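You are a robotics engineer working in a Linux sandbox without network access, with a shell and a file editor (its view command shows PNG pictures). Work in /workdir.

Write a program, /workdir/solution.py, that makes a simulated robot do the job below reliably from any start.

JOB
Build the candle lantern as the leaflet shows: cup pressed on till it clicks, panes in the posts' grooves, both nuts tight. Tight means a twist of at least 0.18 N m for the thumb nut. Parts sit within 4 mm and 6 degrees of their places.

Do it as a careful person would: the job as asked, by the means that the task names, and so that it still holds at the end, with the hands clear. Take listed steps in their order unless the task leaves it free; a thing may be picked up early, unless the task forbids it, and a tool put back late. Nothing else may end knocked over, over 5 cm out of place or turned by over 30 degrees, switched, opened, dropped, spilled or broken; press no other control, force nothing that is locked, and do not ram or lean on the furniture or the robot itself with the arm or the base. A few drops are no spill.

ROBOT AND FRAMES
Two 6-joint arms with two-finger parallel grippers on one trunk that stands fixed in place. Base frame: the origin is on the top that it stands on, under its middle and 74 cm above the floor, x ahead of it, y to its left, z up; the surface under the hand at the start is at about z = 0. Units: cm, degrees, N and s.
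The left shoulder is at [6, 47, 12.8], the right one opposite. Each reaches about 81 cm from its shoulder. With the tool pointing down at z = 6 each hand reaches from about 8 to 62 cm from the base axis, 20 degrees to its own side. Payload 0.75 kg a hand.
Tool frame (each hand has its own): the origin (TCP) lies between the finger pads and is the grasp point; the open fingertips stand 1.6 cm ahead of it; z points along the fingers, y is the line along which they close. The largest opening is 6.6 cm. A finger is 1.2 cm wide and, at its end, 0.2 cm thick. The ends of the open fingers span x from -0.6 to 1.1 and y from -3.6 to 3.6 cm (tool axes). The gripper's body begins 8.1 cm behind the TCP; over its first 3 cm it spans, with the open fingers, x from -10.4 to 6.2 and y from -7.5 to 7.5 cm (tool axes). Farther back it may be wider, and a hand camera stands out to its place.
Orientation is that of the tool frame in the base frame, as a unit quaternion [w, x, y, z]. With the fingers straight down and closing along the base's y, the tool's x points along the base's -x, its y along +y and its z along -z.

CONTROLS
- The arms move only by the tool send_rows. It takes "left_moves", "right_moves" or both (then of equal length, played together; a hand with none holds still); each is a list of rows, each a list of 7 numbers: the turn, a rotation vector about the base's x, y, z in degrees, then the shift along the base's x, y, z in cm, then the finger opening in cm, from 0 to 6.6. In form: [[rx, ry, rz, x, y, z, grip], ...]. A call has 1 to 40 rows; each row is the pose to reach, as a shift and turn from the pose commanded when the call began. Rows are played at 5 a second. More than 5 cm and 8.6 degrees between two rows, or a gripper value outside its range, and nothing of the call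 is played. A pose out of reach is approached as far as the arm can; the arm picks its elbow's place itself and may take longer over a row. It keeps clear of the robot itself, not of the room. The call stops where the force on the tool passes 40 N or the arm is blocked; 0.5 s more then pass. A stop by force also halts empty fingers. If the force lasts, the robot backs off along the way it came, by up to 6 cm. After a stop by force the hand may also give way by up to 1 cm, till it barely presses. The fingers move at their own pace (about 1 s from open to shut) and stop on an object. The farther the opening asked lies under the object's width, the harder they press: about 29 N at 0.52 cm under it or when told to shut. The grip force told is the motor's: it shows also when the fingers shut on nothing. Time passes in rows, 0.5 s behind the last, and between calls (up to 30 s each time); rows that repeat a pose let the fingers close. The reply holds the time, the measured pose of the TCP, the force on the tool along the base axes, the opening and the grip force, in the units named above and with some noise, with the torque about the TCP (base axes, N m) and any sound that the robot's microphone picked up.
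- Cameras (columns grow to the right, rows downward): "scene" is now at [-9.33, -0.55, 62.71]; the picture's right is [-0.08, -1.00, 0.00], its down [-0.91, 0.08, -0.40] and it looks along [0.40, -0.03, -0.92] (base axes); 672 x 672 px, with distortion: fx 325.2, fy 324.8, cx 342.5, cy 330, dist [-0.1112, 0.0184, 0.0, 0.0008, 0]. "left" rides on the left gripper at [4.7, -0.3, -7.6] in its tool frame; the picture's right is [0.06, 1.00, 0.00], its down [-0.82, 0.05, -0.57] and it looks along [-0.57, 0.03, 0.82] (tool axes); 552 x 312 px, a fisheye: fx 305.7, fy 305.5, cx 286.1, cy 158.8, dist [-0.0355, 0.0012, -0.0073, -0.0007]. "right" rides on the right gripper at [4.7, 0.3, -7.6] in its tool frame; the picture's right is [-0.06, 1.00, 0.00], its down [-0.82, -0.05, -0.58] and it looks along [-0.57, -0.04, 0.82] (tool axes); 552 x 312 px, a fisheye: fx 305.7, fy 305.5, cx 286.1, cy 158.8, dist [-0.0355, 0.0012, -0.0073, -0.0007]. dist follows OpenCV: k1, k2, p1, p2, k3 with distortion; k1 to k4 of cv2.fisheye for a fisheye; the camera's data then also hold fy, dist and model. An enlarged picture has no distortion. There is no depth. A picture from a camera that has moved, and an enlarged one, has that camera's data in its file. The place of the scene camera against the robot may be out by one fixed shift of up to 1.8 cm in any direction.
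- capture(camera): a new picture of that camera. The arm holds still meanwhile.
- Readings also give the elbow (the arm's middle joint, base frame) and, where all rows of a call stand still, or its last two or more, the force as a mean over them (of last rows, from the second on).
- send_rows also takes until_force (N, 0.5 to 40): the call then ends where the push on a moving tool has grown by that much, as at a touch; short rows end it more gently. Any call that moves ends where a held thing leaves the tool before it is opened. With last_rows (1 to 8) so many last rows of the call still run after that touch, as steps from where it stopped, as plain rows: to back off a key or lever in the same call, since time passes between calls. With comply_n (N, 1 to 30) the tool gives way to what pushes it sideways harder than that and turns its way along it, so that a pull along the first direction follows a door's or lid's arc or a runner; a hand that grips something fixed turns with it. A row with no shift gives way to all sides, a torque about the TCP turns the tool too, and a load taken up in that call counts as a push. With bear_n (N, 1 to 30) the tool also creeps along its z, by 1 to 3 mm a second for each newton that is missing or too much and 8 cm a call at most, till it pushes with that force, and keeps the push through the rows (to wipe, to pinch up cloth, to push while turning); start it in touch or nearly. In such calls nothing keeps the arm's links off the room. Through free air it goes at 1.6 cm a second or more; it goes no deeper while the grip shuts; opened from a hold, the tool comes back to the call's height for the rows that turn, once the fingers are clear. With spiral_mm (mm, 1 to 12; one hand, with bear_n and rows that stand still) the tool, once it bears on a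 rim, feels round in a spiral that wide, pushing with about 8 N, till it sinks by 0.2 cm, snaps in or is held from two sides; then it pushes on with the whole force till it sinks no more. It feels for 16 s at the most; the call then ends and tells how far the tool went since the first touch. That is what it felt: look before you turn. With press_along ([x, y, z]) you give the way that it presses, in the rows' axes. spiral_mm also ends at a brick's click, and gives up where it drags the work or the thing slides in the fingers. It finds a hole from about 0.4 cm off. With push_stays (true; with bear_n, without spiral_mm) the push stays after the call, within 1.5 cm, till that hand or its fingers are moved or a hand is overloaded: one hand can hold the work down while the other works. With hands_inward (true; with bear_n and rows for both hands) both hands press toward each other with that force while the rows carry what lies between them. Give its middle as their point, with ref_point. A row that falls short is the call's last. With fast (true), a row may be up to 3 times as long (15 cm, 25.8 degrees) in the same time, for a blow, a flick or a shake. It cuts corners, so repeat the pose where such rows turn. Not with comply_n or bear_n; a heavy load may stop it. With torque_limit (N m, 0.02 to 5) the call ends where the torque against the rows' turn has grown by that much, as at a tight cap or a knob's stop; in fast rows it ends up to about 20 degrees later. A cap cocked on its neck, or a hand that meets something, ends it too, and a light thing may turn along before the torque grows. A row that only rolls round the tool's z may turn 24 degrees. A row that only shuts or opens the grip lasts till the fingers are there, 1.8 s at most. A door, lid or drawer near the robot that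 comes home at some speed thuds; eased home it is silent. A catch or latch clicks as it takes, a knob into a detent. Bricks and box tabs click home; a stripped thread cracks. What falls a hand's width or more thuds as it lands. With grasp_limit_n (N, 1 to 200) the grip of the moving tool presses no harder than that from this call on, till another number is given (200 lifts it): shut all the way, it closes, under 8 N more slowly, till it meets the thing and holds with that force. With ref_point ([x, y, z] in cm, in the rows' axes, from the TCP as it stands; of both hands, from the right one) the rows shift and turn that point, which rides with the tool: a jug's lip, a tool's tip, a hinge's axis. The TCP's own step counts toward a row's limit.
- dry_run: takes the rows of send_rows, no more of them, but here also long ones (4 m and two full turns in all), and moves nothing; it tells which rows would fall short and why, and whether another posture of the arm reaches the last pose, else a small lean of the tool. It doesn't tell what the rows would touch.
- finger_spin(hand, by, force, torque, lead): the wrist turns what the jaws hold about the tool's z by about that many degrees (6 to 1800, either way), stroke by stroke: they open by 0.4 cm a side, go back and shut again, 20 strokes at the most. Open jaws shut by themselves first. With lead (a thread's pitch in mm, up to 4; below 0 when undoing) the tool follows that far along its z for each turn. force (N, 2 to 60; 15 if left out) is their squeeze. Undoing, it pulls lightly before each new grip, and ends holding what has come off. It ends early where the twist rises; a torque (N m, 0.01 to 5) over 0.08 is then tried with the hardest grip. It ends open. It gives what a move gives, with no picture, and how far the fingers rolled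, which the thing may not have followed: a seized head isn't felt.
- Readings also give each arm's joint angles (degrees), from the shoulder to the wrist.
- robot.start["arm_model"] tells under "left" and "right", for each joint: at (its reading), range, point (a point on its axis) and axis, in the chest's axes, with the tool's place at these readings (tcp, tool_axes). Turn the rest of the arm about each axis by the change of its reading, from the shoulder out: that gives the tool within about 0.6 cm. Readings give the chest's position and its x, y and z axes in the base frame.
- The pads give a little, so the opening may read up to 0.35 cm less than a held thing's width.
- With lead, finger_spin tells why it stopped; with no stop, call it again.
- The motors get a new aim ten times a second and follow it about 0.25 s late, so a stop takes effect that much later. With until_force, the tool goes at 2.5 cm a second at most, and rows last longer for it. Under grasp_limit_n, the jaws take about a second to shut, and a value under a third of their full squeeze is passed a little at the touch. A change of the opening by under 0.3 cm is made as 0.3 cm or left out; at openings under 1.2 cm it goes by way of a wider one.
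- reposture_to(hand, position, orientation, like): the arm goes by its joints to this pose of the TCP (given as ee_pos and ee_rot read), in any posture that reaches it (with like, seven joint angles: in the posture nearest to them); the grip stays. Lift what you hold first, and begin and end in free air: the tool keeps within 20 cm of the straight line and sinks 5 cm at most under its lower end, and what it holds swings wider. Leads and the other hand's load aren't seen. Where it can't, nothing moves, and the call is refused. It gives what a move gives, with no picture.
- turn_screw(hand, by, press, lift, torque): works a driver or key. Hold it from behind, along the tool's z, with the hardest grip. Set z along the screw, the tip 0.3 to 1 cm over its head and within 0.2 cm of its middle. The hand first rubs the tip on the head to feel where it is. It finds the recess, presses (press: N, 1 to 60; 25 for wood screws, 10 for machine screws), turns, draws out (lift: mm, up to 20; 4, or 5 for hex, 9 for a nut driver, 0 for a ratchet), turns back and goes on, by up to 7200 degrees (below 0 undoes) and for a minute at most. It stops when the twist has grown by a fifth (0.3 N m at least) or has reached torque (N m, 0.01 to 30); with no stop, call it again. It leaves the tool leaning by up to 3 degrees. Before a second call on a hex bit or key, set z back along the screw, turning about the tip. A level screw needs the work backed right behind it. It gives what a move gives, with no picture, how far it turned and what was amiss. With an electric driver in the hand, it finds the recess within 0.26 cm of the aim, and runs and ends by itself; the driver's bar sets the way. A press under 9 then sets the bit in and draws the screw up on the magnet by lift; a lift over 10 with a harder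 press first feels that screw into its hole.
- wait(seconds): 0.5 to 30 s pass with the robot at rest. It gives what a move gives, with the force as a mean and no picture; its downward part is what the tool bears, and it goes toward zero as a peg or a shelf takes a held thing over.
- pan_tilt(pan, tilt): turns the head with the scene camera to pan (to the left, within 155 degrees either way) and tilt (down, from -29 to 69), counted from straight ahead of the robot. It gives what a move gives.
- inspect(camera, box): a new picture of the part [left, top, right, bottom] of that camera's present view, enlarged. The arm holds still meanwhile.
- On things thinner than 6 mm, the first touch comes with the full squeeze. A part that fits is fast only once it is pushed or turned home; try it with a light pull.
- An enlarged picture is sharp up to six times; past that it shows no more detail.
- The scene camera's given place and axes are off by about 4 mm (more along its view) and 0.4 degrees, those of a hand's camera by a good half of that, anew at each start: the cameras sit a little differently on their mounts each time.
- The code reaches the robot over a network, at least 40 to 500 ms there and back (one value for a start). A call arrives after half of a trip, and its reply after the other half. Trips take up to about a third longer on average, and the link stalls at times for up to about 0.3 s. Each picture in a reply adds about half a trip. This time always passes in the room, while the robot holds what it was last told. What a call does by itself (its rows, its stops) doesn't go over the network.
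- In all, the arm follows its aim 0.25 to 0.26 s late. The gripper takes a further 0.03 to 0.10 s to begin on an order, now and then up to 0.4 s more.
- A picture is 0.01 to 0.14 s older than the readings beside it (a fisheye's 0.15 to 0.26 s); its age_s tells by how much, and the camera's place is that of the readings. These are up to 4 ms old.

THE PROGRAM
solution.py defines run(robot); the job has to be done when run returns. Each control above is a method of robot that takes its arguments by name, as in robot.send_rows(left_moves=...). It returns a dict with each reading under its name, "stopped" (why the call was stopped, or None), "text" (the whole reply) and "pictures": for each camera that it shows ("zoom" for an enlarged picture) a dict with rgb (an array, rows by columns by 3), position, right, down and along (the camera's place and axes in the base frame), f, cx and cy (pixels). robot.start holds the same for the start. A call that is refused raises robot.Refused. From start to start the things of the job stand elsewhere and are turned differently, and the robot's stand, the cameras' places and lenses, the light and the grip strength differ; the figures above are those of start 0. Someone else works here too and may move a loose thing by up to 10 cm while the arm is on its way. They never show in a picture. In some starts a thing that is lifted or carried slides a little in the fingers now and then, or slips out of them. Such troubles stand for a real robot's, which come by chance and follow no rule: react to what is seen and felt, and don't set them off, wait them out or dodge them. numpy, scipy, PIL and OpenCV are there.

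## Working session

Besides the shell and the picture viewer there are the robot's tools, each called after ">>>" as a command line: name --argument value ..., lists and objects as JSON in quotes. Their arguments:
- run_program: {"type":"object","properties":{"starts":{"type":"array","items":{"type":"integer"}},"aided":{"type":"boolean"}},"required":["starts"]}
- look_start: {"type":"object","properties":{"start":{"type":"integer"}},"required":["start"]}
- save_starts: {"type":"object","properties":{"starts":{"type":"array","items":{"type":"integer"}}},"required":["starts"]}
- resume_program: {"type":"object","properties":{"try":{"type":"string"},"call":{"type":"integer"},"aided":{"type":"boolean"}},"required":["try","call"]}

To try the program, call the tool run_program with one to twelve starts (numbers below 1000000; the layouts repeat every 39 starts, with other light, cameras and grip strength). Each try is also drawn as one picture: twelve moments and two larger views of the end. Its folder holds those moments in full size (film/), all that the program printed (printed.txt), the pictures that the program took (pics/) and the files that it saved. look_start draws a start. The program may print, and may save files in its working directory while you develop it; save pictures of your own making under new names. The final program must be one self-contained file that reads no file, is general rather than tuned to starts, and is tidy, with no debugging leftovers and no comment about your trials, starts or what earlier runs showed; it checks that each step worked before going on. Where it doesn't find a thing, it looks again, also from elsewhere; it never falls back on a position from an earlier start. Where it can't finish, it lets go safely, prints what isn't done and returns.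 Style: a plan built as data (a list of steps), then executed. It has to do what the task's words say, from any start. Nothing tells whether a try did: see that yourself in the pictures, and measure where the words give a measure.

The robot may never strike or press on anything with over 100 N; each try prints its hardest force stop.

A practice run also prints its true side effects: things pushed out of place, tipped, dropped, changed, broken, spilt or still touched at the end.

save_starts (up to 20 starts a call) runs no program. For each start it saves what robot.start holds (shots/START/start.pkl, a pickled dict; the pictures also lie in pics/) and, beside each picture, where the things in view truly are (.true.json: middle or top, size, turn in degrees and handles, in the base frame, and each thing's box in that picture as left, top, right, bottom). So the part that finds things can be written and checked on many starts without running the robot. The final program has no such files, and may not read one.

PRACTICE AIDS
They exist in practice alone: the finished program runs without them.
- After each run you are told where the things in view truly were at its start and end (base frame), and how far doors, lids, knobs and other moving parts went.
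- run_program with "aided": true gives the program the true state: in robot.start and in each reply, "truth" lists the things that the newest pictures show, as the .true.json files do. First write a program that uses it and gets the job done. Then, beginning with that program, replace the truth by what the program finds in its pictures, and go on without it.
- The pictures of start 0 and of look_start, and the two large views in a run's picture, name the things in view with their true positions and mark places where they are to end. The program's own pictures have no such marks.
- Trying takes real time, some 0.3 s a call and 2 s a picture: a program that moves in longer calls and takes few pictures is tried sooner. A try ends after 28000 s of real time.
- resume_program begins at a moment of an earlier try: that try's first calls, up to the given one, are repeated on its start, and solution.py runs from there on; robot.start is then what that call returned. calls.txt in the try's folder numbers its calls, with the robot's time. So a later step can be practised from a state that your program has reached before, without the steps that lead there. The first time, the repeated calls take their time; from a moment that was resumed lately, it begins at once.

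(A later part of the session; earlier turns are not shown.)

```bash
cd /workdir; cat src/f_arm.py src/g_plan.py src/h_sight.py
```

```text
# ---------------------------------------------------------------- moving the arms

class Trouble(Exception):
    """A step did not go as it should; it may be tried again."""


class Play:
    """The dead bands of an arm's joints: how far an aim must lead its joint before friction lets it go."""

    HALF = np.array([0.17, 0.8, 0.38, 0.18, 0.26, 0.15])
    SCATTER = np.array([0.06, 0.15, 0.15, 0.08, 0.13, 0.1])

    def __init__(self):
        self.bands = np.c_[np.zeros(6), self.HALF]  # middle and half width
        self.doubt = np.array([np.diag([1.0, 0.1]) * half**2 for half in self.HALF])

    def lead(self, way):
        return self.bands[:, 0] + way * self.bands[:, 1]

    def learn(self, way, short, travel):
        """Take in how far the joints, last moving that way, have stopped short."""
        growth = np.c_[self.SCATTER**2 * (0.15 + travel / 2), self.HALF**2 * travel / 2000]
        doubt = self.doubt + growth[:, None] * np.eye(2)
        row = np.c_[np.ones(6), way]
        spread = np.einsum("jab,jb->ja", doubt, row)
        gain = np.abs(way)[:, None] * spread / (np.sum(spread * row, 1) + self.SCATTER**2)[:, None]
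        self.bands = self.bands + gain * short[:, None]
        self.bands[:, 1] = self.bands[:, 1].clip(0.3 * self.HALF, 2 * self.HALF)
        self.doubt = doubt - gain[:, :, None] * spread[:, None]


class Arm:
    """One arm: where it is, what it was told, and what it holds."""

    def __init__(self, start, side):
        self.side, self.linkage, self.play = side, Linkage(start, side), Play()
        self.hand = Body(side + " hand")
        self.limbs = [Body(side + " limb", limb_shape(3.2, span)) for span in self.linkage.lengths[:2]]
        self.pedestal = Body(side + " pedestal", pedestal_shape(), flat(*self.linkage.shoulder[:2]))
        self.note(start)
        self.mount = inv(self.linkage.told(self.joints)) @ camera_pose(start["pictures"][side])
        self.camera = Body(side + " camera", None, self.mount, self.hand)
        self.aim, self.way = self.joints, np.zeros(6)
        self.opening, self.held = WIDE, None

    def note(self, reply):
        self.width = reply[self.side + "_grip_width"]
        self.force = np.array(reply[self.side + "_ft_force"])
        self.moment = np.array(reply[self.side + "_moment"])
        self.hand.shape = hand_shape(round(self.width, 1))
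        self.stand(self.linkage.read(reply, self.side))

    def stand(self, joints):
        self.joints = joints
        self.hand.pose = self.linkage.real(joints)
        for limb, frame in zip(self.limbs, self.linkage.limb_poses(joints)):
            limb.pose = frame

    def aims(self, path):
        """Aims that lead the joints along a path: they go to the middle of the joints' play, then ahead of the joints."""
        at, aims = self.joints, []
        self.way = np.zeros(6)
        for joints in (at, *path):
            self.way, at = (self.way + (joints - at) / 0.06).clip(-1, 1), joints
            aims.append(joints + self.play.lead(self.way))
        return aims

    def rows(self, aims, openings=None):
        origin = self.linkage.told(self.aim)
        return [[*np.roll(offset(self.linkage.told(aim), origin), 3).tolist(), opening]
                for aim, opening in zip(aims, openings or [self.opening] * len(aims))]

    def line(self, goal, start=None):
        """Joint angles along the straight way to goal, or None where a part of it is out of reach."""
        start = self.hand.pose if start is None else start
        step = offset(goal, start)
        count = int(max(length(step[:3]) / 1.5, length(step[3:]) / 5)) + 1
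        path = [self.linkage.solve(moved(start, step * k / count), self.linkage.STRETCH + 0.5)
                for k in range(1, count + 1)]
        return None if any(joints is None for joints in path) else path


def spread(paths, stride):
    """Paths that are played together ({arm: postures}) in steps of stride cm at most, without their starts."""
    dense = {arm: [] for arm in paths}
    for legs in zip(*map(pairwise, paths.values())):
        count = max(arm.linkage.rows_for(*leg, stride) for arm, leg in zip(paths, legs))
        for arm, leg in zip(paths, legs):
            dense[arm] += list(np.linspace(*leg, count + 1)[1:])
    return dense


class Rig:
    """The robot's controls, with both arms kept track of."""

    def __init__(self, robot):
        self.robot = robot
        self.left, self.right = self.arms = [Arm(robot.start, side) for side in ("left", "right")]
        self.heard = ""

    def note(self, reply):
        for arm in self.arms:
            arm.note(reply)
        self.heard += "".join(line for line in reply["text"].splitlines() if line.startswith("heard"))
        return reply

    def send(self, aims, openings=None, **options):
        """Give the arms their aims ({arm: joint angles}), one a row."""
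        moves = {arm.side + "_moves": arm.rows(path, openings) for arm, path in aims.items()}
        reply = self.note(self.robot.send_rows(**moves, **options))
        for arm, path in aims.items():
            arm.aim = path[-1]
            if reply["stopped"] or "out of reach" in reply["text"]:
                arm.aim, arm.way = arm.joints, np.zeros(6)
        return reply["stopped"]

    def drive(self, paths, stride=3.0, **options):
        """Lead arms together along their paths, at about stride cm a row; gives why they stopped, if they did."""
        paths = spread({arm: [arm.joints, *path] for arm, path in paths.items()}, stride)
        total = max(map(len, paths.values()))
        for first in range(0, total, 28):
            legs = {arm: [arm.joints, *path[first:first + 28]] for arm, path in paths.items()}
            aims = spread({arm: [arm.aim, *arm.aims(leg[1:])] for arm, leg in legs.items()}, 4.1)
            rest = 2 * (first + 28 >= total)
            stopped = self.send({arm: path + path[-1:] * rest for arm, path in aims.items()}, **options)
            if stopped:
                return stopped
            for arm, leg in legs.items():
                arm.play.learn(arm.way, leg[-1] - arm.joints, length(leg[-1] - leg[0]))
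        return None

    def travel(self, paths, stride=3.0):
        if self.drive(paths, stride):
            raise Trouble("a move was cut short")

    def grip(self, arms, opening, **options):
        for arm in arms:
            arm.opening = opening
        self.drive({arm: [arm.joints] for arm in arms}, **options)

    def ease(self, arm):
        """Take the aims to the middle of the joints' play, so that the arm neither pushes nor drifts when shaken."""
        self.drive({arm: [arm.joints]})

    def roll(self, arm, moves, **options):
        """Roll the tool and work the fingers, and leave the other joints be; moves are (turn, opening), one a row."""
        turns, openings = zip(*moves)
        arm.opening = openings[-1]
        return self.send({arm: [arm.aim + turn * np.eye(6)[5] for turn in np.cumsum(turns)]}, openings, **options)

    def push(self, arm, joints, force):
        """From a posture in touch with something, push straight down on it with about a force."""
        lead = arm.linkage.give(joints, -force * Z)
        aim = joints + arm.play.lead((lead * Linkage.STIFFNESS).clip(-1, 1)) + lead
        return self.send({arm: spread({arm: [arm.aim, aim]}, 0.5)[arm] + [aim] * 3})

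    def bear(self, arm, tools, forces):
        """Lead the tool through poses, one a row, while it pushes with about these forces."""
        path = [arm.linkage.solve(tool, Linkage.STRETCH + 0.5) for tool in tools]
        if any(joints is None for joints in path):
            raise Trouble(f"the {arm.side} hand does not reach")
        aims = [aim + arm.linkage.give(joints, force) for aim, joints, force in zip(arm.aims(path)[1:], path, forces)]
        if self.send({arm: spread({arm: [arm.aim, *aims]}, 2.0)[arm] + aims[-1:] * 2}):
            raise Trouble("a push was cut short")

    def slide(self, arm, goal, stride=1.5):
        """Take the tool straight to goal."""
        path = arm.line(goal)
        if path is None:
            raise Trouble(f"the {arm.side} hand does not reach")
        self.travel({arm: path}, stride)

    def nudge(self, arm, goal, point, shift):
        """Shift a point of the tool, and take back a part of the tool's turn from goal."""
        at = arm.hand.pose @ pose(point)
        turn = offset(goal, at)[3:]
        roll = (turn @ at[:3, 2]) * at[:3, 2]
        turn = turn * (length(turn - roll) > 0.5) + roll * (length(turn - roll) <= 0.5) * (length(roll) > 0.12)
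        self.slide(arm, moved(at, np.r_[shift, 0.6 * turn]) @ pose(-np.asarray(point)))

    def settle(self, arm, goal, point=(0, 0, 0), within=0.08, tries=6):
        """Correct until a point of the tool is where it belongs at goal."""
        for _ in range(tries):
            miss = apply(goal, point) - apply(arm.hand.pose, point)
            if length(miss * [1, 1, 0.4]) < within:
                break
            self.nudge(arm, goal, point, miss)

    def creep(self, arm, goal, point=(0, 0, 0), step=0.3, push=7.0, way=-Z):
        """Go along way to goal in small steps, or till the resistance has grown by push; gives the way left."""
        free, bands, stalls = [], arm.play.bands, 0
        while True:
            before = apply(arm.hand.pose, point)
            miss = apply(goal, point) - before
            left = miss @ way
            if stalls > push / 3 or (stalls and free and -arm.force @ way > np.median(free) + push):
                arm.play.bands = bands
                return left
            if left < 0.1:
                return left
            ahead = np.clip(left, 0.15, step)
            self.nudge(arm, goal, point, (stalls == 0) * 0.8 * (miss - left * way) + ahead * way)
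            if (apply(arm.hand.pose, point) - before) @ way > 0.45 * ahead:
                free.append(-arm.force @ way)
                bands, stalls = arm.play.bands, 0
            else:
                stalls += 1


# ---------------------------------------------------------------- free space

def box_around(shape, frame):
    middle, half = shape.bounds
    return np.r_[apply(frame, middle), np.abs(frame[:3, :3]) @ half]


class Space:
    """Where one arm may go among the things as they stand, with a load that may slide down by sag."""

    def __init__(self, arm, things, opening=None, sag=0.0):
        self.arm, self.linkage = arm, arm.linkage
        riding = [thing for thing in things if thing is arm.held]
        self.load = [(thing.shape, thing.local @ pose(-drop * Z)) for thing in riding for drop in {0.0, sag}]
        self.hand = arm.hand.shape if opening is None else hand_shape(round(opening, 1))
        self.fixed = [(thing.shape, thing.pose) for thing in things if thing not in (*riding, arm.hand, *arm.limbs)]
        self.boxes = np.array([box_around(*item) for item in self.fixed])
        self.own = np.array([thing is arm.pedestal for thing in things if thing not in (*riding, arm.hand, *arm.limbs)])

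    def distance(self, shape, frame, skip=False):
        box = box_around(shape, frame)
        near = np.all(np.abs(self.boxes[:, :3] - box[:3]) < self.boxes[:, 3:] + box[3:] + FAR, 1) & ~np.array(skip)
        return min([FAR] + [gap(shape, frame, *self.fixed[k]) for k in np.flatnonzero(near)])

    def clearance(self, joints, table=True):
        """How near the arm and its load come to anything, up to FAR."""
        if joints is None:
            return -FAR
        tool = self.linkage.real(joints)
        moving = [(self.hand, tool), *[(shape, tool @ local) for shape, local in self.load]]
        result = min(self.distance(shape, frame) for shape, frame in moving)
        for limb, frame in zip(self.arm.limbs, self.linkage.limb_poses(joints)):
            result = min(result, self.distance(limb.shape, frame, self.own) - 0.5)
        if table:
            result = min(result, *[apply(frame, shape.cloud)[:, 2].min() for shape, frame in moving])
        return result

    def open_between(self, start, end, margin):
        count = self.linkage.rows_for(start, end, 1.6)
        shares = np.arange(1, count + 1) / (count + 1)
        order = np.argsort(np.arange(count) * 0.618 % 1)
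        return all(self.clearance(start + (end - start) * share) >= margin for share in shares[order])

    def column(self, joints, way):
        """A posture and those beyond it along a way, as far as the arm can go without coming nearer to things."""
        nodes, tool, room = [joints], self.linkage.real(joints), self.clearance(joints)
        least = min(room, 1.0) - (1.0 if room < 0 and way is Z else 0.15)
        for rise in (1.5, 3, 5, 7.5, 10, 13, 16, 20) if way is Z else (1.5, 3, 5):
            above = self.linkage.solve(shifted(tool, rise * way))
            if (tool[2, 3] + rise * way[2] > 38 or self.clearance(above) < least or abs(above[5] - joints[5]) > 45
                    or not self.open_between(nodes[-1], above, least)):
                break
            nodes.append(above)
        return nodes

    def way_out(self, joints):
        """Postures that lead into the open: straight up or, where the arm cannot rise, aslant."""
        upward = self.column(joints, Z)
        if self.clearance(upward[-1]) > 0.6 or self.clearance(joints) < -0.2:
            return upward
        ways = [unit(rot(heading * Z) @ X + slope * Z) for slope in (1, 0.1) for heading in range(0, 360, 30)]
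        return max([upward, *(self.column(joints, way) for way in ways)], key=lambda nodes: self.clearance(nodes[-1]))

    def span(self, path):
        places = [np.r_[self.linkage.told(joints)[:3, 3], joints[3:] / 8] for joints in path]
        return length(np.diff(places, axis=0)).sum()

    def stopover(self, start, target, random):
        """A posture near start, rather toward target, with the fingers pointing much the same way; or None."""
        joints = start + (target - start) * random.choice([0, random.random()])
        step = random.normal((0, -4, 0, 0, 0, 0), (10, 10, 14, 0, 7, 20)) * random.choice([0.4, 1.0])
        joints = joints + step - step[1:3].sum() * np.eye(6)[4]
        tools = [self.linkage.told(posture) for posture in (joints, start, target)]
        places, leans = np.abs([tool[:3, 3] for tool in tools]), [180 - lean_of(tool) for tool in tools]
        if (self.linkage.allowed(joints) and self.linkage.joints_told(tools[0], self.linkage.STRETCH) is not None
                and np.all(places[0] < np.max([*places[1:], (50, 48, 38)], 0)) and leans[0] < max(20, *leans[1:])):
            return joints
        return None

    def route(self, goal):
        """Postures that lead from where the arm is to the goal posture, as clear of everything as may be."""
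        random, ends = np.random.default_rng(0), (self.arm.joints, goal)
        columns = [self.way_out(joints) for joints in ends]
        for margin, tries in ((2.3, 120), (1.7, 250), (1.1, 500), (0.5, 700)):
            trees = [[column[:k + 1] for k, joints in enumerate(column) if self.clearance(joints) > margin]
                     for column in columns]
            pairs = sorted(product(*trees), key=lambda pair: self.span(pair[0] + pair[1][::-1]))
            for attempt in range(tries if pairs else 0):
                for there, back in pairs:
                    if self.open_between(there[-1], back[-1], margin):
                        return self.straighten(there + back[::-1], margin)
                side, pairs = attempt % 2, []
                branch = trees[side][random.integers(len(trees[side]))]
                joints = self.stopover(branch[-1], ends[1 - side], random)
                if self.clearance(joints) > margin and self.open_between(branch[-1], joints, margin):
                    trees[side].append(branch + [joints])
                    nearest = sorted(trees[1 - side], key=lambda other: length((other[-1] - joints)[:3]))[:3]
                    pairs = [(trees[side][-1], other)[::1 - 2 * side] for other in nearest]
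        raise Trouble(f"the {self.arm.side} arm has no free way")

    def straighten(self, path, margin):
        """Leave out the postures that a path can do without, and its start."""
        roomy, kept = [self.clearance(joints) > margin for joints in path], [0]
        while kept[-1] < len(path) - 1:
            at = kept[-1]
            kept.append(next(k for k in range(len(path) - 1, at, -1) if k == at + 1 or (
                roomy[at] and roomy[k] and self.open_between(path[at], path[k], margin))))
        return [path[k] for k in kept[1:]]


# ---------------------------------------------------------------- looking

def on_table(body, shift, turn):
    """A thing that stands flat may be out along the table and about the vertical only."""
    return Loose(body, (shift, shift, 0), (0, 0, 0 if body.kind.round and abs(body.pose[2, 2]) > 0.9 else turn))


def outline_points(bodies):
    return np.vstack([apply(body.pose, body.shape.cloud[::3]) for body in bodies])


class Sight:
    """Takes pictures, and corrects the poses of things, hands and cameras by them."""

    GOOD = 0.5  # the least quality of a fit that is believed

    def __init__(self, rig, things):
        self.rig, self.things = rig, things
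        pictures = rig.robot.start["pictures"]
        self.lenses = {name: Lens(pictures[name]) for name in ("scene", "left", "right")}
        self.head = Body("scene camera", None, camera_pose(pictures["scene"]))
        self.table = None

    def view(self, arm=None, points=None):
        """A picture from an arm's camera, or else the scene camera; enlarged around points where they are given."""
        name, camera = (arm.side, arm.camera) if arm else ("scene", self.head)
        if points is None:
            picture = self.rig.robot.capture(camera=name)["pictures"][name]
        else:
            lens = self.lenses[name]
            pixels = lens.project(apply(inv(camera.pose), points))
            low, high = pixels.min(0), pixels.max(0)
            side = int(np.clip((high - low).max() + 24, lens.size.max() / 6, lens.size.min()))
            corner = np.clip((low + high - side) / 2, 0, lens.size - side).astype(int)
            box = [*corner.tolist(), *(corner + side).tolist()]
            picture = self.rig.robot.inspect(camera=name, box=box)["pictures"]["zoom"]
        if arm:
            arm.stand(arm.linkage.sharpen(arm.joints, camera_pose(picture) @ inv(arm.mount)))
        return View(picture, camera)

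    def turn_head(self, pan, tilt):
        self.rig.note(self.rig.robot.pan_tilt(pan=pan, tilt=tilt))
        self.head.pose = camera_pose(self.rig.robot.capture(camera="scene")["pictures"]["scene"])

    def screens(self):
        return [thing for thing in self.things if thing.name != "mast"]

    def measure(self, arm, views, bodies, loose, least=GOOD, rest=0.0):
        """Fit bodies to the views, with the arm's hand loose too.

        A fit that is poorer than least for the first body, or than rest for the others, changes nothing and gives None.
        """
        if arm:
            loose = [Loose(arm.hand, doubt=arm.linkage.expect(arm.joints)), *loose]
        fit = Fit(views, bodies, loose, self.screens()).search()
        if fit.quality(bodies[0]) < least or fit.quality(*bodies[1:]) < rest:
            for item in loose:
                item.undo()
            return None
        if arm:
            root = loose[0].root
            arm.linkage.learn(arm.joints, arm.hand.pose, root @ fit.doubt[:6, :6] @ root.T)
            arm.stand(arm.joints)
        return fit

    def likeliest(self, views, part, places, loosen):
        """Of some poses that a part may have on its parent, take the one that fits best; gives its quality."""
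        ranked = []
        for part.local in places:
            ranked.append((Fit(views, [part], [loosen()], self.screens()).search(600, 2).quality(), part.local))
        quality, part.local = max(ranked, key=lambda item: item[0])
        return quality

    def find_fingers(self, arm, views):
        """Correct the place of a hand's camera by where it sees the open fingers."""
        fingers = Body("fingers", finger_outline(), parent=arm.hand)
        arm.camera.local = arm.mount
        return Fit(views, [fingers], [Loose(arm.camera, 0.2, 0.25)]).search().quality()

    def find_table(self, view):
        """Note the table's outline, and the leaflet that stands on it."""
        rim = view.on_level(view.patch(view.tint("grey", self.things)), 0)
        self.table = cv2.convexHull(rim[:, :2].astype(np.float32))
        sheet = view.patch(view.tint("white", self.things))
        if len(sheet) > 200:
            left, right = view.on_level([sheet[np.argmax(sheet @ way)] for way in ((-1, 1), (1, 1))], 0)
            yaw = np.degrees(np.arctan2(right[0] - left[0], left[1] - right[1]))
            self.things.append(Body("leaflet", leaflet_shape(), flat(*(left + right)[:2] / 2, yaw)))

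    def over_table(self, place, margin=0.0):
        return cv2.pointPolygonTest(self.table, (float(place[0]), float(place[1])), True) > margin

    def guesses(self, view, kind, lean, count=14):
        """Poses at which a kind of thing, at a lean, fills a patch of its colour that nothing known accounts for."""
        covered, tint = view.cover(self.things), view.tint(kind.tint, self.things)
        free = tint & ~covered
        fill = np.where(covered, 0.3, tint)
        period, stance = 360 if lean % 180 else kind.period, kind.resting(rot(lean * Y))
        yaws = [0] if period == 15 else np.arange(-period / 2, period / 2, 15 if lean else 6)
        cloud = apply(stance, kind.shape.cloud)[:, :2]
        middle, half = (cloud.max(0) + cloud.min(0)) / 2, np.ptp(cloud, axis=0) / 2
        step = np.clip(half.max() / 6, 0.5, 2.0) * (0.5 if kind is STRAP else 1)
        places = np.mgrid[-12:72:step, -70:70:step, 0:1].reshape(3, -1).T
        places = places[view.shows(places) & np.array([self.over_table(place, 2.0) for place in places])]
        rim = oblong(*half + 0.9, 0.8, *middle)
        rim = np.concatenate(np.linspace(rim, np.roll(rim, 1, 0), 6, endpoint=False))
        found = []
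        for yaw in yaws:
            inner, outer = apply(flat(0, 0, yaw) @ stance, kind.shape.filling), apply(flat(0, 0, yaw), rim)
            likely = places[view.read(free, places[:, None] + inner[:6]).sum(1) > 1]
            in_front = 0.1 + ((likely - view.camera.place)[:, :2] @ outer[:, :2].T < 0)
            scores = (view.read(fill, likely[:, None] + inner).mean(1)
                      - np.sum(view.read(free, likely[:, None] + outer) * in_front, 1) / in_front.sum(1))
            found += [(scores[k], *likely[k, :2], yaw) for k in np.argsort(-scores)[:300] if scores[k] > 0.45]
        frames, standing = [], [thing for thing in self.things if isinstance(thing, Part)]
        for score, x, y, yaw in sorted(found, reverse=True):
            frame = flat(x, y, yaw)
            if any(length((x, y) - other[:2, 3]) < 2.2 and abs(wrap(yaw - yaw_of(other), period)) < 15 + lean / 9
                   for _, other in frames):
                continue
            if (all(self.over_table(point) for point in apply(frame, oblong(*half, 0, *middle)))
                    and all(gap(kind.shape, frame @ stance, thing.shape, thing.pose) > -1.0 for thing in standing)):
                frames.append((score, frame))
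                if len(frames) == count:
                    break
        return [(score, frame @ stance) for score, frame in frames]

    def find(self, arm, view, bodies, leans):
        """Look in a view for a part and what rides on it; a small one is made sure of in an enlarged picture."""
        part, before, found = bodies[0], bodies[0].pose, []
        for lean in leans:
            ranked = []
            for score, frame in self.guesses(view, part.kind, lean):
                turns = 0 if lean else round((yaw_of(before) - yaw_of(frame)) / part.kind.period)
                part.pose = frame @ flat(0, 0, turns * part.kind.period)
                quality = Fit([view], bodies, [on_table(part, 0.8, 3 + lean / 15)], self.screens()).search(800, 2).quality()
                if quality > 0.42:
                    log(part.name, lean, round(score, 2), round(quality, 2), part.place[:2], yaw_of(part.pose).round())
                    ranked.append((quality + score / 2, part.pose))
                if quality > 0.8:
                    break
            for _, part.pose in sorted(ranked, key=lambda item: -item[0])[:4 if lean % 180 else 2]:
                if part.kind in LARGE:
                    return True
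                close = self.view(arm, outline_points(bodies))
                quality = Fit([close], bodies, [on_table(part, 0.4, 1.5 + lean / 15)], self.screens()).search().quality()
                log('   close', part.name, lean, round(quality, 2), part.place[:2])
                if quality > self.GOOD:
                    found.append((quality, part.pose))
                if quality > 0.8:
                    break
        part.pose = max(found, key=lambda item: item[0], default=(0, before))[1]
        return bool(found)

    def still_there(self, view, bodies):
        """Whether a view bears out a part where it stood, or hides it."""
        loose = on_table(bodies[0], 0.3, 1.0)
        fit = Fit([view], bodies, [loose], self.screens()).search(500, 2)
        shown = np.mean(view.shows(outline_points(bodies), set(self.screens()) - set(bodies)))
        log('still', bodies[0].name, round(fit.quality(), 2), round(shown, 2), loose.strain()[:2] * 0.3)
        if shown < 0.5 or length(loose.strain()) < 1:
            loose.undo()
        return shown < 0.5 or fit.quality() > 0.45

    def find_head(self, anchors):
        """Correct the scene camera's height and lean by how the large things stand on the table."""
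        views = [self.view(None, outline_points([anchor])) for anchor in anchors]
        for _ in range(3):
            loose = [Loose(self.head, (0, 0, 0.8), (0.5, 0.5, 0)), *[on_table(anchor, 1, 1) for anchor in anchors]]
            fit = Fit(views, anchors, loose, self.screens()).refine((6, 4, 3, 2, 1.5, 1))
        return fit.quality()

    def find_grooves(self, view, post):
        """Of a post's four ways round, take the one whose grooves the picture shows; gives whether that is news."""
        first, shown = post.local, []
        for turn in range(0, 360, 90):
            post.local = first @ flat(0, 0, turn)
            fit = Fit([view], [post], [Loose(post, 0.05, 0.5)], self.screens()).refine((2, 1.5, 1))
            shown.append(fit.support[post] - 0.35 * fit.seen[post])
        post.local = first @ flat(0, 0, 90 * np.argmax(shown))
        log('grooves', np.array(shown), yaw_of(post.pose))
        return np.argmax(shown) > 0
```

```bash
cd /workdir; cat src/j_job.py src/k_move.py
```

```text
# ---------------------------------------------------------------- knowing the table

PARKED = np.array([0.0, -20.0, 80.0, 0.0, 120.0, 0.0])


def bearing_of(arm, place):
    outward = place - arm.linkage.shoulder
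    return np.degrees(np.arctan2(outward[1], outward[0]))


class Workshop:
    """The robot, and what it knows of the table."""

    def __init__(self, robot):
        self.rig = Rig(robot)
        self.left, self.right = self.arms = self.rig.arms
        self.things = [*self.arm_bodies(), *[arm.pedestal for arm in self.arms]]
        self.sight = Sight(self.rig, self.things)
        self.things.append(Body("mast", mast_shape(self.sight.head.place)))
        self.kit = [Part(kind) for kind in LARGE + SMALL]
        self.kit += [Part(*item, rack) for rack in self.kit for item in rack.kind.stock]
        self.deck, self.base, self.post_rack, self.pane_rack = self.kit[:4]

    def parts(self, *kinds):
        """The parts whose places are known."""
        return [part for part in self.kit if part in self.things and (part.kind in kinds or not kinds)]

    def missing(self, *kinds):
        return [part for part in self.kit
                if part not in self.things and part.parent is None and (part.kind in kinds or not kinds)]

    def family(self, part):
        return [part, *[other for other in self.kit if other is not part and other.rides_on(part)]]

    def forget(self, part):
        self.things[:] = [thing for thing in self.things if not thing.rides_on(part)]

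    def arm_bodies(self):
        return [body for arm in self.arms for body in (arm.hand, *arm.limbs)]

    def other(self, arm):
        return self.right if arm is self.left else self.left

    def glazier(self):
        """The arm by the pane rack, which also does most of the steps after the panes."""
        return min(self.arms, key=lambda arm: length(self.pane_rack.place - arm.linkage.shoulder))

    def space(self, arm, without=(), also=(), **options):
        return Space(arm, [thing for thing in (*self.things, *also) if thing not in without], **options)

    def go(self, arm, joints, stride=3.5):
        if joints is None:
            raise Trouble(f"the {arm.side} hand does not reach")
        self.rig.travel({arm: self.space(arm).route(joints)}, stride)

    def park(self, *arms):
        for arm in arms or self.arms:
            if np.abs(arm.joints - PARKED).max() > 4:
                self.go(arm, PARKED)

    def wake(self):
        """Take the hands up and aside, learn where their cameras sit, and turn the head to the table."""
        paths = {}
        for arm in self.arms:
            foot, outward = arm.linkage.shoulder * [1, 1, 0], (arm.hand.place - arm.linkage.shoulder) * [1, 1, 0]
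            raised = arm.linkage.solve(pose(foot + outward * min(1, 41 / length(outward)) + 31 * Z, arm.hand.pose[:3, :3]))
            paths[arm] = [arm.joints if raised is None else raised, PARKED]
        self.rig.travel(paths, 3.0)
        for arm in self.arms:
            self.sight.find_fingers(arm, [View(self.rig.robot.start["pictures"][arm.side], arm.camera),
                                          self.sight.view(arm)])
        self.sight.turn_head(0, 62)

    def survey(self):
        view = self.sight.view()
        if self.sight.table is None:
            self.sight.find_table(view)
        self.look_for(None, view, *LARGE)
        if self.sight.find_head(self.parts(*LARGE)) < self.sight.GOOD:
            raise Trouble("the large parts are not where they seemed")
        self.look_for(None, view)
        posts = self.parts(CORNER_POST)
        view = self.sight.view(None, outline_points(posts or [self.base]))
        for post in posts:
            self.sight.find_grooves(view, post)

    def look_for(self, arm, view, *kinds):
        for part in self.missing(*kinds):
            if self.sight.find(arm, view, self.family(part), part.kind.leans if part.home else (0,)):
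                self.things += self.family(part)

    def look_round(self):
        """Check that the things stand where they stood, and look for those that do not."""
        view = self.sight.view()
        for part in self.parts():
            if part.parent is None and not self.sight.still_there(view, self.family(part)):
                self.forget(part)
        self.look_for(None, view)

    def search(self, *kinds):
        """Look for missing parts: with the head, then with each hand's camera from above."""
        if self.missing(*kinds):
            self.park()
            self.look_round()
        for x, y in ((50, -20), (30, -42), (50, -42), (20, -14), (50, 28), (48, 6), (22, 22)):
            if self.missing(*kinds):
                arm = self.left if y > 0 else self.right
                self.park(self.other(arm))
                for joints in self.viewpoints(arm, np.array([x, y, 0.0]), [0], (-15, 0, 15, 30)):
                    self.go(arm, joints)
                    self.look_for(arm, self.sight.view(arm))

    def viewpoints(self, arm, target, rolls, tilts=(10, 25, 40, 55)):
        """Postures from which the arm's camera looks at a point, one for each roll of the tool."""
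        space, bearing = self.space(arm), bearing_of(arm, target)
        for roll in rolls:
            for tilt, distance in product(tilts, (32, 36, 40)):
                axes = hand_down(bearing, tilt) @ rot(roll * Z)
                place = target - axes @ (distance * np.array([-0.45, 0, 0.89]) + arm.mount[:3, 3])
                joints = arm.linkage.solve(pose(place, axes))
                if place[2] > 16 and space.clearance(joints) >= FAR - 0.5:
                    yield joints
                    break

    def calibrate(self):
        """Learn the errors of both arms by looking, from several sides, at large things whose poses are known."""
        for arm in self.arms:
            self.park(self.other(arm))
            anchors = sorted(self.parts(BASE, TOP_FRAME, PANE_RACK), key=lambda part: (
                part is not self.base, length(part.place - arm.linkage.shoulder)))
            looks = 0
            for anchor, rolls in zip(anchors, ((0, -80, 80, 160), (0, 90))):
                for joints in self.viewpoints(arm, anchor.place + 3 * Z, rolls):
                    self.go(arm, joints)
                    looks += bool(self.sight.measure(arm, [self.sight.view(arm)], [anchor], [on_table(anchor, 0.05, 0.1)]))
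            if looks < 4:
                raise Trouble(f"the {arm.side} camera does not see the parts where the head saw them")
        shift = np.mean([arm.linkage.errors[10:13] for arm in self.arms], 0) * [1, 1, 0]
        for body in (self.sight.head, *[thing for thing in self.things if thing.name == "leaflet"], *self.kit):
            if body.parent is None:
                body.pose = shifted(body.pose, -shift)
        for arm in self.arms:
            arm.linkage.errors[10:13] -= shift
            arm.stand(arm.joints)


# ---------------------------------------------------------------- moving parts about

TILTS = (0, 15, -15, 30, -30, 42)
LEANS = (0, 6, -6, 12, -12)
LANTERN = lantern_shape()


class Way:
    """How a part gets somewhere: by which arm, with which pose of the tool on it, and to which pose."""

    def __init__(self, cost, part, arm, grip, goal):
        self.cost, self.part, self.arm, self.grip, self.goal = cost, part, arm, grip, goal


def cheapest(ways):
    return min((way for way in ways if way and way.cost < np.inf), key=lambda way: way.cost, default=None)


class Mover(Workshop):

    def grip_cost(self, space, kind, tool, rise):
        """How awkward it is to have the tool at a part, and to come and go there; infinite where it cannot be."""
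        postures = []
        if abs(tool[2, 1]) > 0.12 or apply(tool, space.hand.cloud)[:, 2].min() < 0.1:
            return np.inf
        for frame in (tool, kind.clear_of(tool), shifted(tool, rise * Z)):
            postures.append(space.linkage.solve(frame))
            if postures[-1] is None or abs(postures[-1][5] - postures[0][5]) > 45:
                return np.inf
        clearance = min(space.clearance(joints, table=False) for joints in postures)
        if clearance < 0.2:
            return np.inf
        return 1 / clearance + (postures[0][5] / 180)**2 + (postures[0][3] / 45)**2

    def way(self, part, goal, rise=2.5, tilts=LEANS):
        """The best way to take a part from where it stands to goal, turned any way that looks the same."""
        kind, ways = part.kind, []
        for arm in self.arms:
            space, costs = self.space(arm, [part, *self.arm_bodies()], opening=kind.opening), {}

            def cost(tool, height):
                key = (np.round(tool, 2) + 0.0).tobytes()
                if key not in costs:
                    costs[key] = self.grip_cost(space, kind, tool, height)
                return costs[key]

            for tilt in tilts:
                for grip in kind.grips(tilt):
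                    taking = cost(part.pose @ grip, self.lift_for(part)) + (tilt / 20)**2
                    for turn in np.arange(0, 360, kind.period) if taking < np.inf else ():
                        turned = goal @ flat(0, 0, turn)
                        ways.append(Way(taking + cost(turned @ grip, rise), part, arm, grip, turned))
                if cheapest(way for way in ways if way.arm is arm):
                    break
        return cheapest(ways)

    def takes(self, arm, part, frame, site):
        """Whether an arm could take a part at this pose from straight above, with the lantern built at a site."""
        space = self.space(arm, [part, *self.arm_bodies(), *self.family(self.base)],
                           [Body("lantern", LANTERN, site)], opening=part.kind.opening)
        return any(self.grip_cost(space, part.kind, frame @ grip, 2.5) < 1.5 for grip in part.kind.grips(0))

    def gets_at(self, part, also=()):
        """Whether some hand can take a part where it stands, also among further things."""
        spaces = [self.space(arm, [part, *self.arm_bodies()], also, opening=part.kind.opening) for arm in self.arms]
        return any(self.grip_cost(space, part.kind, part.pose @ grip, 2.5) < np.inf
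                   for tilt in TILTS for space in spaces for grip in part.kind.grips(tilt))

    def lift_for(self, part):
        return 2.5 if part.parent is None else 3.5

    # ------------------------------------------------------------ taking and letting go

    def spot(self, arm, part, shift):
        """Look with an arm's camera at a part that stands on the table or in a rack."""
        if part.parent is None:
            bodies, loose = self.family(part), [on_table(part, shift, 4 * shift)]
        else:
            bodies, loose = [part, part.parent], [Loose(part, 0.05, 1.0), on_table(part.parent, shift / 2, shift)]
        view = self.sight.view(arm)
        if not self.sight.measure(arm, [view], bodies, loose):
            raise Trouble(f"the {part.name} is not where it was")
        if part.kind is CORNER_POST and self.sight.find_grooves(view, part):
            raise Trouble("the post's grooves face another way")

    def hover(self, arm, tools):
        """Go to the first of these poses that is in reach and clear of things."""
        self.park(self.other(arm))
        space = self.space(arm)
        postures = [arm.linkage.solve(tool, Linkage.STRETCH + 0.4) for tool in tools]
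        self.go(arm, next((joints for joints in postures if space.clearance(joints) > 0.5), postures[-1]))

    def pick(self, way):
        part, arm, grip = way.part, way.arm, way.grip
        kind, rig = part.kind, self.rig
        arm.opening = kind.opening
        self.hover(arm, [kind.clear_of(part.pose @ grip, spare) for spare in (4.5, 3.0, 1.8, 0.8)])
        self.spot(arm, part, 0.6)
        rig.slide(arm, kind.clear_of(part.pose @ grip, 0.5))
        rig.settle(arm, kind.clear_of(part.pose @ grip, 0.5), within=0.15)
        self.spot(arm, part, 0.15)
        tool = part.pose @ grip
        rig.slide(arm, tool @ pose(-0.8 * Z), 1.0)
        if rig.creep(arm, tool, step=0.4, way=tool[:3, 2]) > 0.4:
            raise Trouble(f"the fingers do not get round the {part.name}")
        rig.settle(arm, tool, within=0.1)
        rig.grip([arm], 0.0)
        if not kind.width * 0.7 - 0.12 < arm.width < kind.width + 0.3:
            raise Trouble(f"the fingers missed the {part.name}")
        lift, held_at = self.lift_for(part), pose(kind.point)
        slack = offset(inv(arm.hand.pose) @ part.pose @ grip @ held_at, held_at) * [1, 0, 1, 0, 1, 0]
        part.grip, part.home = grip, (part.parent, part.local)
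        part.parent, arm.held = arm.hand, part
        part.local = moved(held_at, slack) @ inv(held_at) @ inv(grip)
        rig.slide(arm, shifted(arm.hand.pose, lift * Z), 0.8)

    def in_hand(self, arm, slack=1.0):
        """The held part, as loose as the fingers leave it."""
        part = arm.held
        pivot = apply(inv(part.local), part.kind.point)
        return Loose(part, np.array([0.15, 0.04, 0.15]) * slack, np.array([0.4, 1.5, 0.4]) * slack, pivot,
                     arm.hand.pose[:3, :3])

    def sunk(self, part):
        """How far a held part has slid down from where it was gripped."""
        return (apply(inv(part.local), part.kind.point) - apply(part.grip, part.kind.point))[2]

    def look_in_hand(self, arm):
        """Find how the held part lies in the fingers, where it may have slid down, swung or sagged."""
        part, pivot = arm.held, pose(arm.held.kind.point)
        points, first, down = outline_points([part]), part.local, -part.pose[2, :3]
        views = [self.sight.view(arm), self.sight.view(None, np.r_[points, points - part.kind.overlap * Z])]
        places = [first @ pose(drop * down) for drop in np.arange(0, part.kind.overlap, 0.9) - self.sunk(part)]
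        quality = self.sight.likeliest(views, part, places, lambda: self.in_hand(arm, 2.5))
        best = part.local
        for swing in [angle * side * axis for angle in (9, 18) for axis in (Y, X * 0.7) for side in (1, -1)]:
            if quality > 0.66:
                break
            places = [pivot @ pose(axes=rot(swing)) @ inv(pivot) @ best @ pose(drop * down) for drop in (0, 1.2, -1.2)]
            quality = self.sight.likeliest(views, part, [part.local, *places], lambda: self.in_hand(arm, 2.5))
        log('INHAND', part.name, 'sunk %.2f' % self.sunk(part), offset(part.local, first), round(quality, 2))
        if quality < 0.4:
            part.local = first
            raise Trouble(f"the {part.name} is not to be seen in the fingers")

    def bring(self, arm, goal):
        """Take the held part near a goal, with room under it in case it slides, and look how it lies."""
        part, sag = arm.held, arm.held.kind.overlap - self.sunk(arm.held) - 0.8
        self.park(self.other(arm))
        inward = unit((arm.linkage.shoulder - goal[:3, 3]) * [1, 1, 0])
        for room in (max(sag, 1.5), 0.0):
            space = self.space(arm, sag=room)
            postures = (arm.linkage.solve(shifted(goal, aside * inward + rise * Z) @ inv(part.local))
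                        for aside in range(0, 21, 4) for rise in (room + 1.5, room + 0.5, room / 2, 0.0))
            try:
                route = space.route(next(joints for joints in postures if space.clearance(joints) > 1.2))
            except (Trouble, StopIteration):
                continue
            self.rig.travel({arm: route}, 3.5)
            break
        self.look_in_hand(arm)

    def lower(self, arm, goal):
        """Bring the held part down at goal till it rests there."""
        part = arm.held

        def tool(height):
            return shifted(goal, height * Z) @ inv(part.local)

        self.bring(arm, shifted(goal, 3.5 * Z))
        self.hover(arm, [tool(3.5), tool(2.5)])
        self.rig.creep(arm, tool(0.8), part.local[:3, 3], 1.0)
        self.rig.creep(arm, tool(-1.0), part.local[:3, 3], 0.25)

    def release(self, arm, parent=None):
        part = arm.held
        part.attach(parent)
        arm.held = None
        self.rig.grip([arm], part.kind.opening)
        self.rig.slide(arm, part.kind.clear_of(arm.hand.pose), 1.0)

    def put_down(self, arm, goal):
        part = arm.held
        self.lower(arm, goal)
        self.release(arm)
        part.pose = shifted(goal, (part.place - goal[:3, 3]) * [1, 1, 0])
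        self.spot(arm, part, 0.4)

    def grip_anew(self, arm):
        """Stand the held part on the table, and slide the eased fingers back to where they had gripped it."""
        part, rig, space = arm.held, self.rig, self.space(arm, [arm.held])
        spots = (spot @ part.kind.resting(np.eye(3)) for spot in self.free_spots(part, arm))
        spot = next((spot for spot in spots if all(self.grip_cost(space, part.kind, spot @ grip, 3.5) < 3
                                                   for grip in (part.grip, inv(part.local)))), None)
        if spot is None:
            raise Trouble(f"there is no room to grip the {part.name} anew")
        self.lower(arm, spot)
        tool = part.pose @ part.grip
        rig.grip([arm], 0.0, grasp_limit_n=1.5)
        try:
            rig.creep(arm, tool, step=0.4)
        finally:
            rig.grip([arm], 0.0, grasp_limit_n=200)
        part.local = inv(part.grip)
        rig.slide(arm, shifted(arm.hand.pose, 2.5 * Z), 0.8)

    # ------------------------------------------------------------ making room

    def free_spots(self, part, arm, keep_out=()):
        """Poses on the table where a part is in nobody's way and within an arm's easy reach, nearest first."""
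        middle = 0.44 * self.other(self.glazier()).pedestal.place + 0.56 * self.glazier().pedestal.place + 10 * X
        places = np.mgrid[8:52:2.0, -50:50:2.0, 0:1].reshape(3, -1).T
        reach = arm.linkage.stretch(places + (part.kind.height + 4) * Z)
        easy = (reach < 57.5) & (length((places - arm.linkage.shoulder)[:, :2]) > 24)
        crowding = (17 + part.shape.bounds[1][0] / 1.5 - length(places - middle)).clip(0)
        costs = length(places - part.place) + 8 * crowding + 3 * (reach - 53).clip(0)
        others = [(thing.shape.block_around if isinstance(thing, Part) else thing.shape, thing.pose)
                  for thing in self.things if thing not in (part, *self.arm_bodies())]
        others += [(BASE.shape.block_around, frame) for frame in keep_out]
        for place in places[easy][np.argsort(costs[easy])]:
            for turn in [0] if part.kind.round else (0, 45, 90, 135):
                frame = flat(*place[:2], yaw_of(part.pose) + turn)
                if self.sight.over_table(place, 8) and all(gap(part.shape.block_around, frame, *other) > 2.9
                                                           for other in others):
                    yield frame

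    def shift(self, part, arm, keep_out=()):
        """Move a part to a free spot at which an arm can take it; keep_out are poses that the base will pass."""
        ways, tried = [], []
        for goal in self.free_spots(part, arm, keep_out):
            if (all(length(goal[:3, 3] - place) > 3.5 for place in tried)
                    and self.takes(arm, part, goal, keep_out[-1] if keep_out else self.base.pose)):
                tried.append(goal[:3, 3])
                ways.append(self.way(part, goal, tilts=TILTS))
                if len(tried) == 20 or (cheapest(ways) and cheapest(ways).cost < 2 + len(tried) / 3):
                    break
        way = cheapest(ways)
        if not way:
            raise Trouble(f"there is no way to move the {part.name}")
        log('SHIFT', part.name, way.arm.side, round(way.cost, 1), part.place[:2].round(), way.goal[:2, 3])
        self.pick(way)
        self.put_down(way.arm, way.goal)

    def tipping_grips(self, space, part, frame, lean, after):
        """The grips on a part at a pose that suit a turn from one lean to another, each with its cost."""
        tilts = [side * ((lean + after) / 2 + more) for more in (0, 14, -14) for side in (1, -1)]
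        for tool in (frame @ grip for tilt in tilts for grip in part.kind.grips(tilt)):
            if abs(tool[2, 1]) < 0.1:
                tool = shifted(tool, np.clip(0.2 - apply(tool, space.hand.cloud)[:, 2].min(), 0, 0.7) * Z)
                cost = self.grip_cost(space, part.kind, tool, 2.5) + 1 + tool[2, 2]
                if cost < np.inf:
                    yield cost, inv(frame) @ tool

    def tippings(self, arm, part, lean, after):
        """Ways for an arm to take a part that lies at a lean, and to put it down at another."""
        space = self.space(arm, [part, *self.arm_bodies()], opening=part.kind.opening)
        spots = list(islice(self.free_spots(part, arm), 0, 100, 20))
        grips = sorted(self.tipping_grips(space, part, part.pose, lean, after), key=lambda item: item[0])
        for (taking, grip), turn in product(grips[:6], {lean - after, after - lean}):
            axes = part.pose[:3, :3] @ rot(turn * grip[:3, 1])
            if abs(lean_of(axes) - after) < 5 and axes[2] @ grip[:3, 2] < -0.4:
                for spot, yaw in product(spots, range(0, 360, 45)):
                    goal = flat(*spot[:2, 3], yaw) @ part.kind.resting(axes)
                    cost = taking + self.grip_cost(space, part.kind, goal @ grip, 3.5)
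                    if after and cost < 6:
                        onward = self.tipping_grips(space, part, goal, after, part.kind.next_lean(after))
                        cost += next(onward, [6])[0]
                    yield Way(cost + 6 * (after == lean) + 6 * (cost >= 6), part, arm, grip, goal)

    def stand_up(self, part):
        """Right a fallen part: it is gripped aslant and put down slanting the other way, if need be after a turn."""
        for _ in range(4):
            lean = min(part.kind.leans, key=lambda lean: abs(lean - lean_of(part.pose)))
            way = cheapest(way for arm in self.arms for after in (part.kind.next_lean(lean), lean)
                           for way in self.tippings(arm, part, lean, after))
            if not way:
                break
            log('STAND', part.name, way.arm.side, round(way.cost, 1), lean, lean_of(way.goal).round(), part.place, way.goal[:3, 3])
            self.pick(way)
            self.put_down(way.arm, way.goal)
            if not part.fallen():
                return
        raise Trouble(f"there is no way to stand the {part.name} up")

    def put_back(self, arm):
        parent, local = arm.held.home
        self.lower(arm, local if parent is None else parent.pose @ local)
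        self.release(arm, parent)

    # ------------------------------------------------------------ moving the base

    def look_at_base(self, arm):
        views = [self.sight.view(None, outline_points([self.base]))] + ([self.sight.view(arm)] if arm else [])
        if not self.sight.measure(arm, views, self.family(self.base), [on_table(self.base, 0.4, 1.5)]):
            raise Trouble("the base is not where it should be")

    def carry_base(self, carry):
        rig, base = self.rig, self.base
        for arm in self.arms:
            arm.opening = 3.0
            self.go(arm, arm.linkage.solve(carry.tool(arm, base.pose) @ pose(-5.5 * Z)))
            self.look_at_base(arm)
        for arm in self.arms:
            self.look_at_base(arm)
            rig.slide(arm, carry.tool(arm, base.pose))
            rig.settle(arm, carry.tool(arm, base.pose), within=0.1)
        rig.grip(self.arms, 0.0)
        if any(abs(arm.width - 0.5) > 0.3 for arm in self.arms):
            raise Trouble("the fingers missed a rod")
        poses, paths = carry.poses, {}
        for arm in self.arms:
            slack = inv(carry.tool(arm, poses[0])) @ arm.hand.pose
            paths[arm] = [arm.linkage.solve(carry.tool(arm, frame) @ slack, 60) for frame in poses[1:]]
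            if any(joints is None for joints in paths[arm]):
                raise Trouble(f"the {arm.side} hand does not reach")
        for leg, stride, end in ((slice(1), 0.5, 1), (slice(1, -1), 1.2, -2), (slice(-1, None), 0.4, -1)):
            rig.travel({arm: path[leg] for arm, path in paths.items()}, stride)
            base.pose = poses[end]
        rig.travel({arm: path[-1:] for arm, path in paths.items()})
        rig.grip(self.arms, 3.0)
        rig.travel({arm: [arm.linkage.solve(arm.hand.pose @ pose(-5.5 * Z))] for arm in self.arms}, 1.0)
        self.look_at_base(None)


class Carry:
    """A way for both hands to carry the base, each by the top of a rod, to another site."""

    HOLDS = sorted(product((0, -25, 25), (35, 22, 52, 68)), key=lambda hold: abs(hold[0]) / 2 + abs(hold[1] - 35))

    def __init__(self, shop, site, side, turn, lift, turning):
        self.shop, self.site, self.turn, self.lift = shop, site, turn, lift
        self.sides, self.holds = dict(zip(shop.arms, (side, -side))), {}
        start, (early, late) = shop.base.pose, turning
        shift = site[:3, 3] - start[:3, 3]
        shares = np.linspace(0, 1, int(length(shift) / 2.5 + abs(turn) / 10) + 2)
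        high = [moved(start, np.r_[shift * share + lift * Z, turn * np.clip((share - early) / (late - early), 0, 1) * Z])
                for share in shares]
        self.poses = [start, *high, shifted(high[-1], -lift * Z)]

    @classmethod
    def options(cls, shop, site):
        """The left hand takes the rod that ends up on its side."""
        turns = [(side, yaw_of(site) % 180 - 90 - wrap(yaw_of(shop.base.pose) - 90 * side)) for side in (1, -1)]
        for lift, (side, turn), turning in product((1.5, 3.5, 6.0), sorted(turns, key=lambda item: abs(item[1])),
                                                   ((0, 1), (0.5, 1), (0, 0.5))):
            if abs(turn) < 130:
                yield cls(shop, site, side, turn, lift, turning)

    def tool(self, arm, base_pose, hold=None):
        """The tool at its rod; a hold is the fingers' heading against the arm's own, and their tilt."""
        place, (heading, tilt) = apply(base_pose, (self.sides[arm] * ROD, 0, ROD_TOP - 1.5)), hold or self.holds[arm]
        return pose(place, hand_down(bearing_of(arm, place) + heading, tilt)) @ pose((-PAD, 0, -0.2))

    def in_the_way(self):
        """The things that the base would come too near."""
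        shop, found = self.shop, []
        for thing in shop.things:
            if thing not in shop.arm_bodies() and not thing.rides_on(shop.base):
                gaps = [gap(BASE.shape, frame, thing.shape, thing.pose) for frame in self.poses]
                if gaps[-1] < 1.3 or min(gaps[2:-1]) < min(1.2, gaps[1] - 0.05):
                    found.append(thing)
        return found

    def tracks(self, arm, without):
        """The holds that an arm can keep all the way, each with the poses of its tool."""
        shop, load, ends = self.shop, self.shop.family(self.shop.base), [self.poses[0], self.poses[-1]]
        space = shop.space(arm, [*load, *without, *shop.arm_bodies()], opening=3.0)
        for hold in self.HOLDS:
            tools = ([self.tool(arm, frame, hold) @ pose(-5.5 * Z) for frame in ends]
                     + [self.tool(arm, frame, hold) for frame in self.poses])
            if (all(arm.linkage.allowed(arm.linkage.joints_told(tool, 57.5), 8) for tool in tools)
                    and all(gap(space.hand, tool, part.shape, frame @ part.local) > 0.5
                            for frame, tool in zip(ends + self.poses, tools) for part in load[1:])
                    and all(space.clearance(arm.linkage.solve(tool)) > 1.0 for tool in tools)):
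                yield hold, tools

    def find_holds(self, without):
        """Choose holds with which the hands keep clear of each other; gives whether there are any."""
        hand, (left, right) = hand_shape(3.0), self.shop.arms
        for (one, tools), (other, others) in product(*[islice(self.tracks(arm, without), 5) for arm in (left, right)]):
            if all(gap(hand, a, hand, b) > 1.5 for a, b in zip(tools, others)):
                self.holds = {left: one, right: other}
                return True
        return False
```

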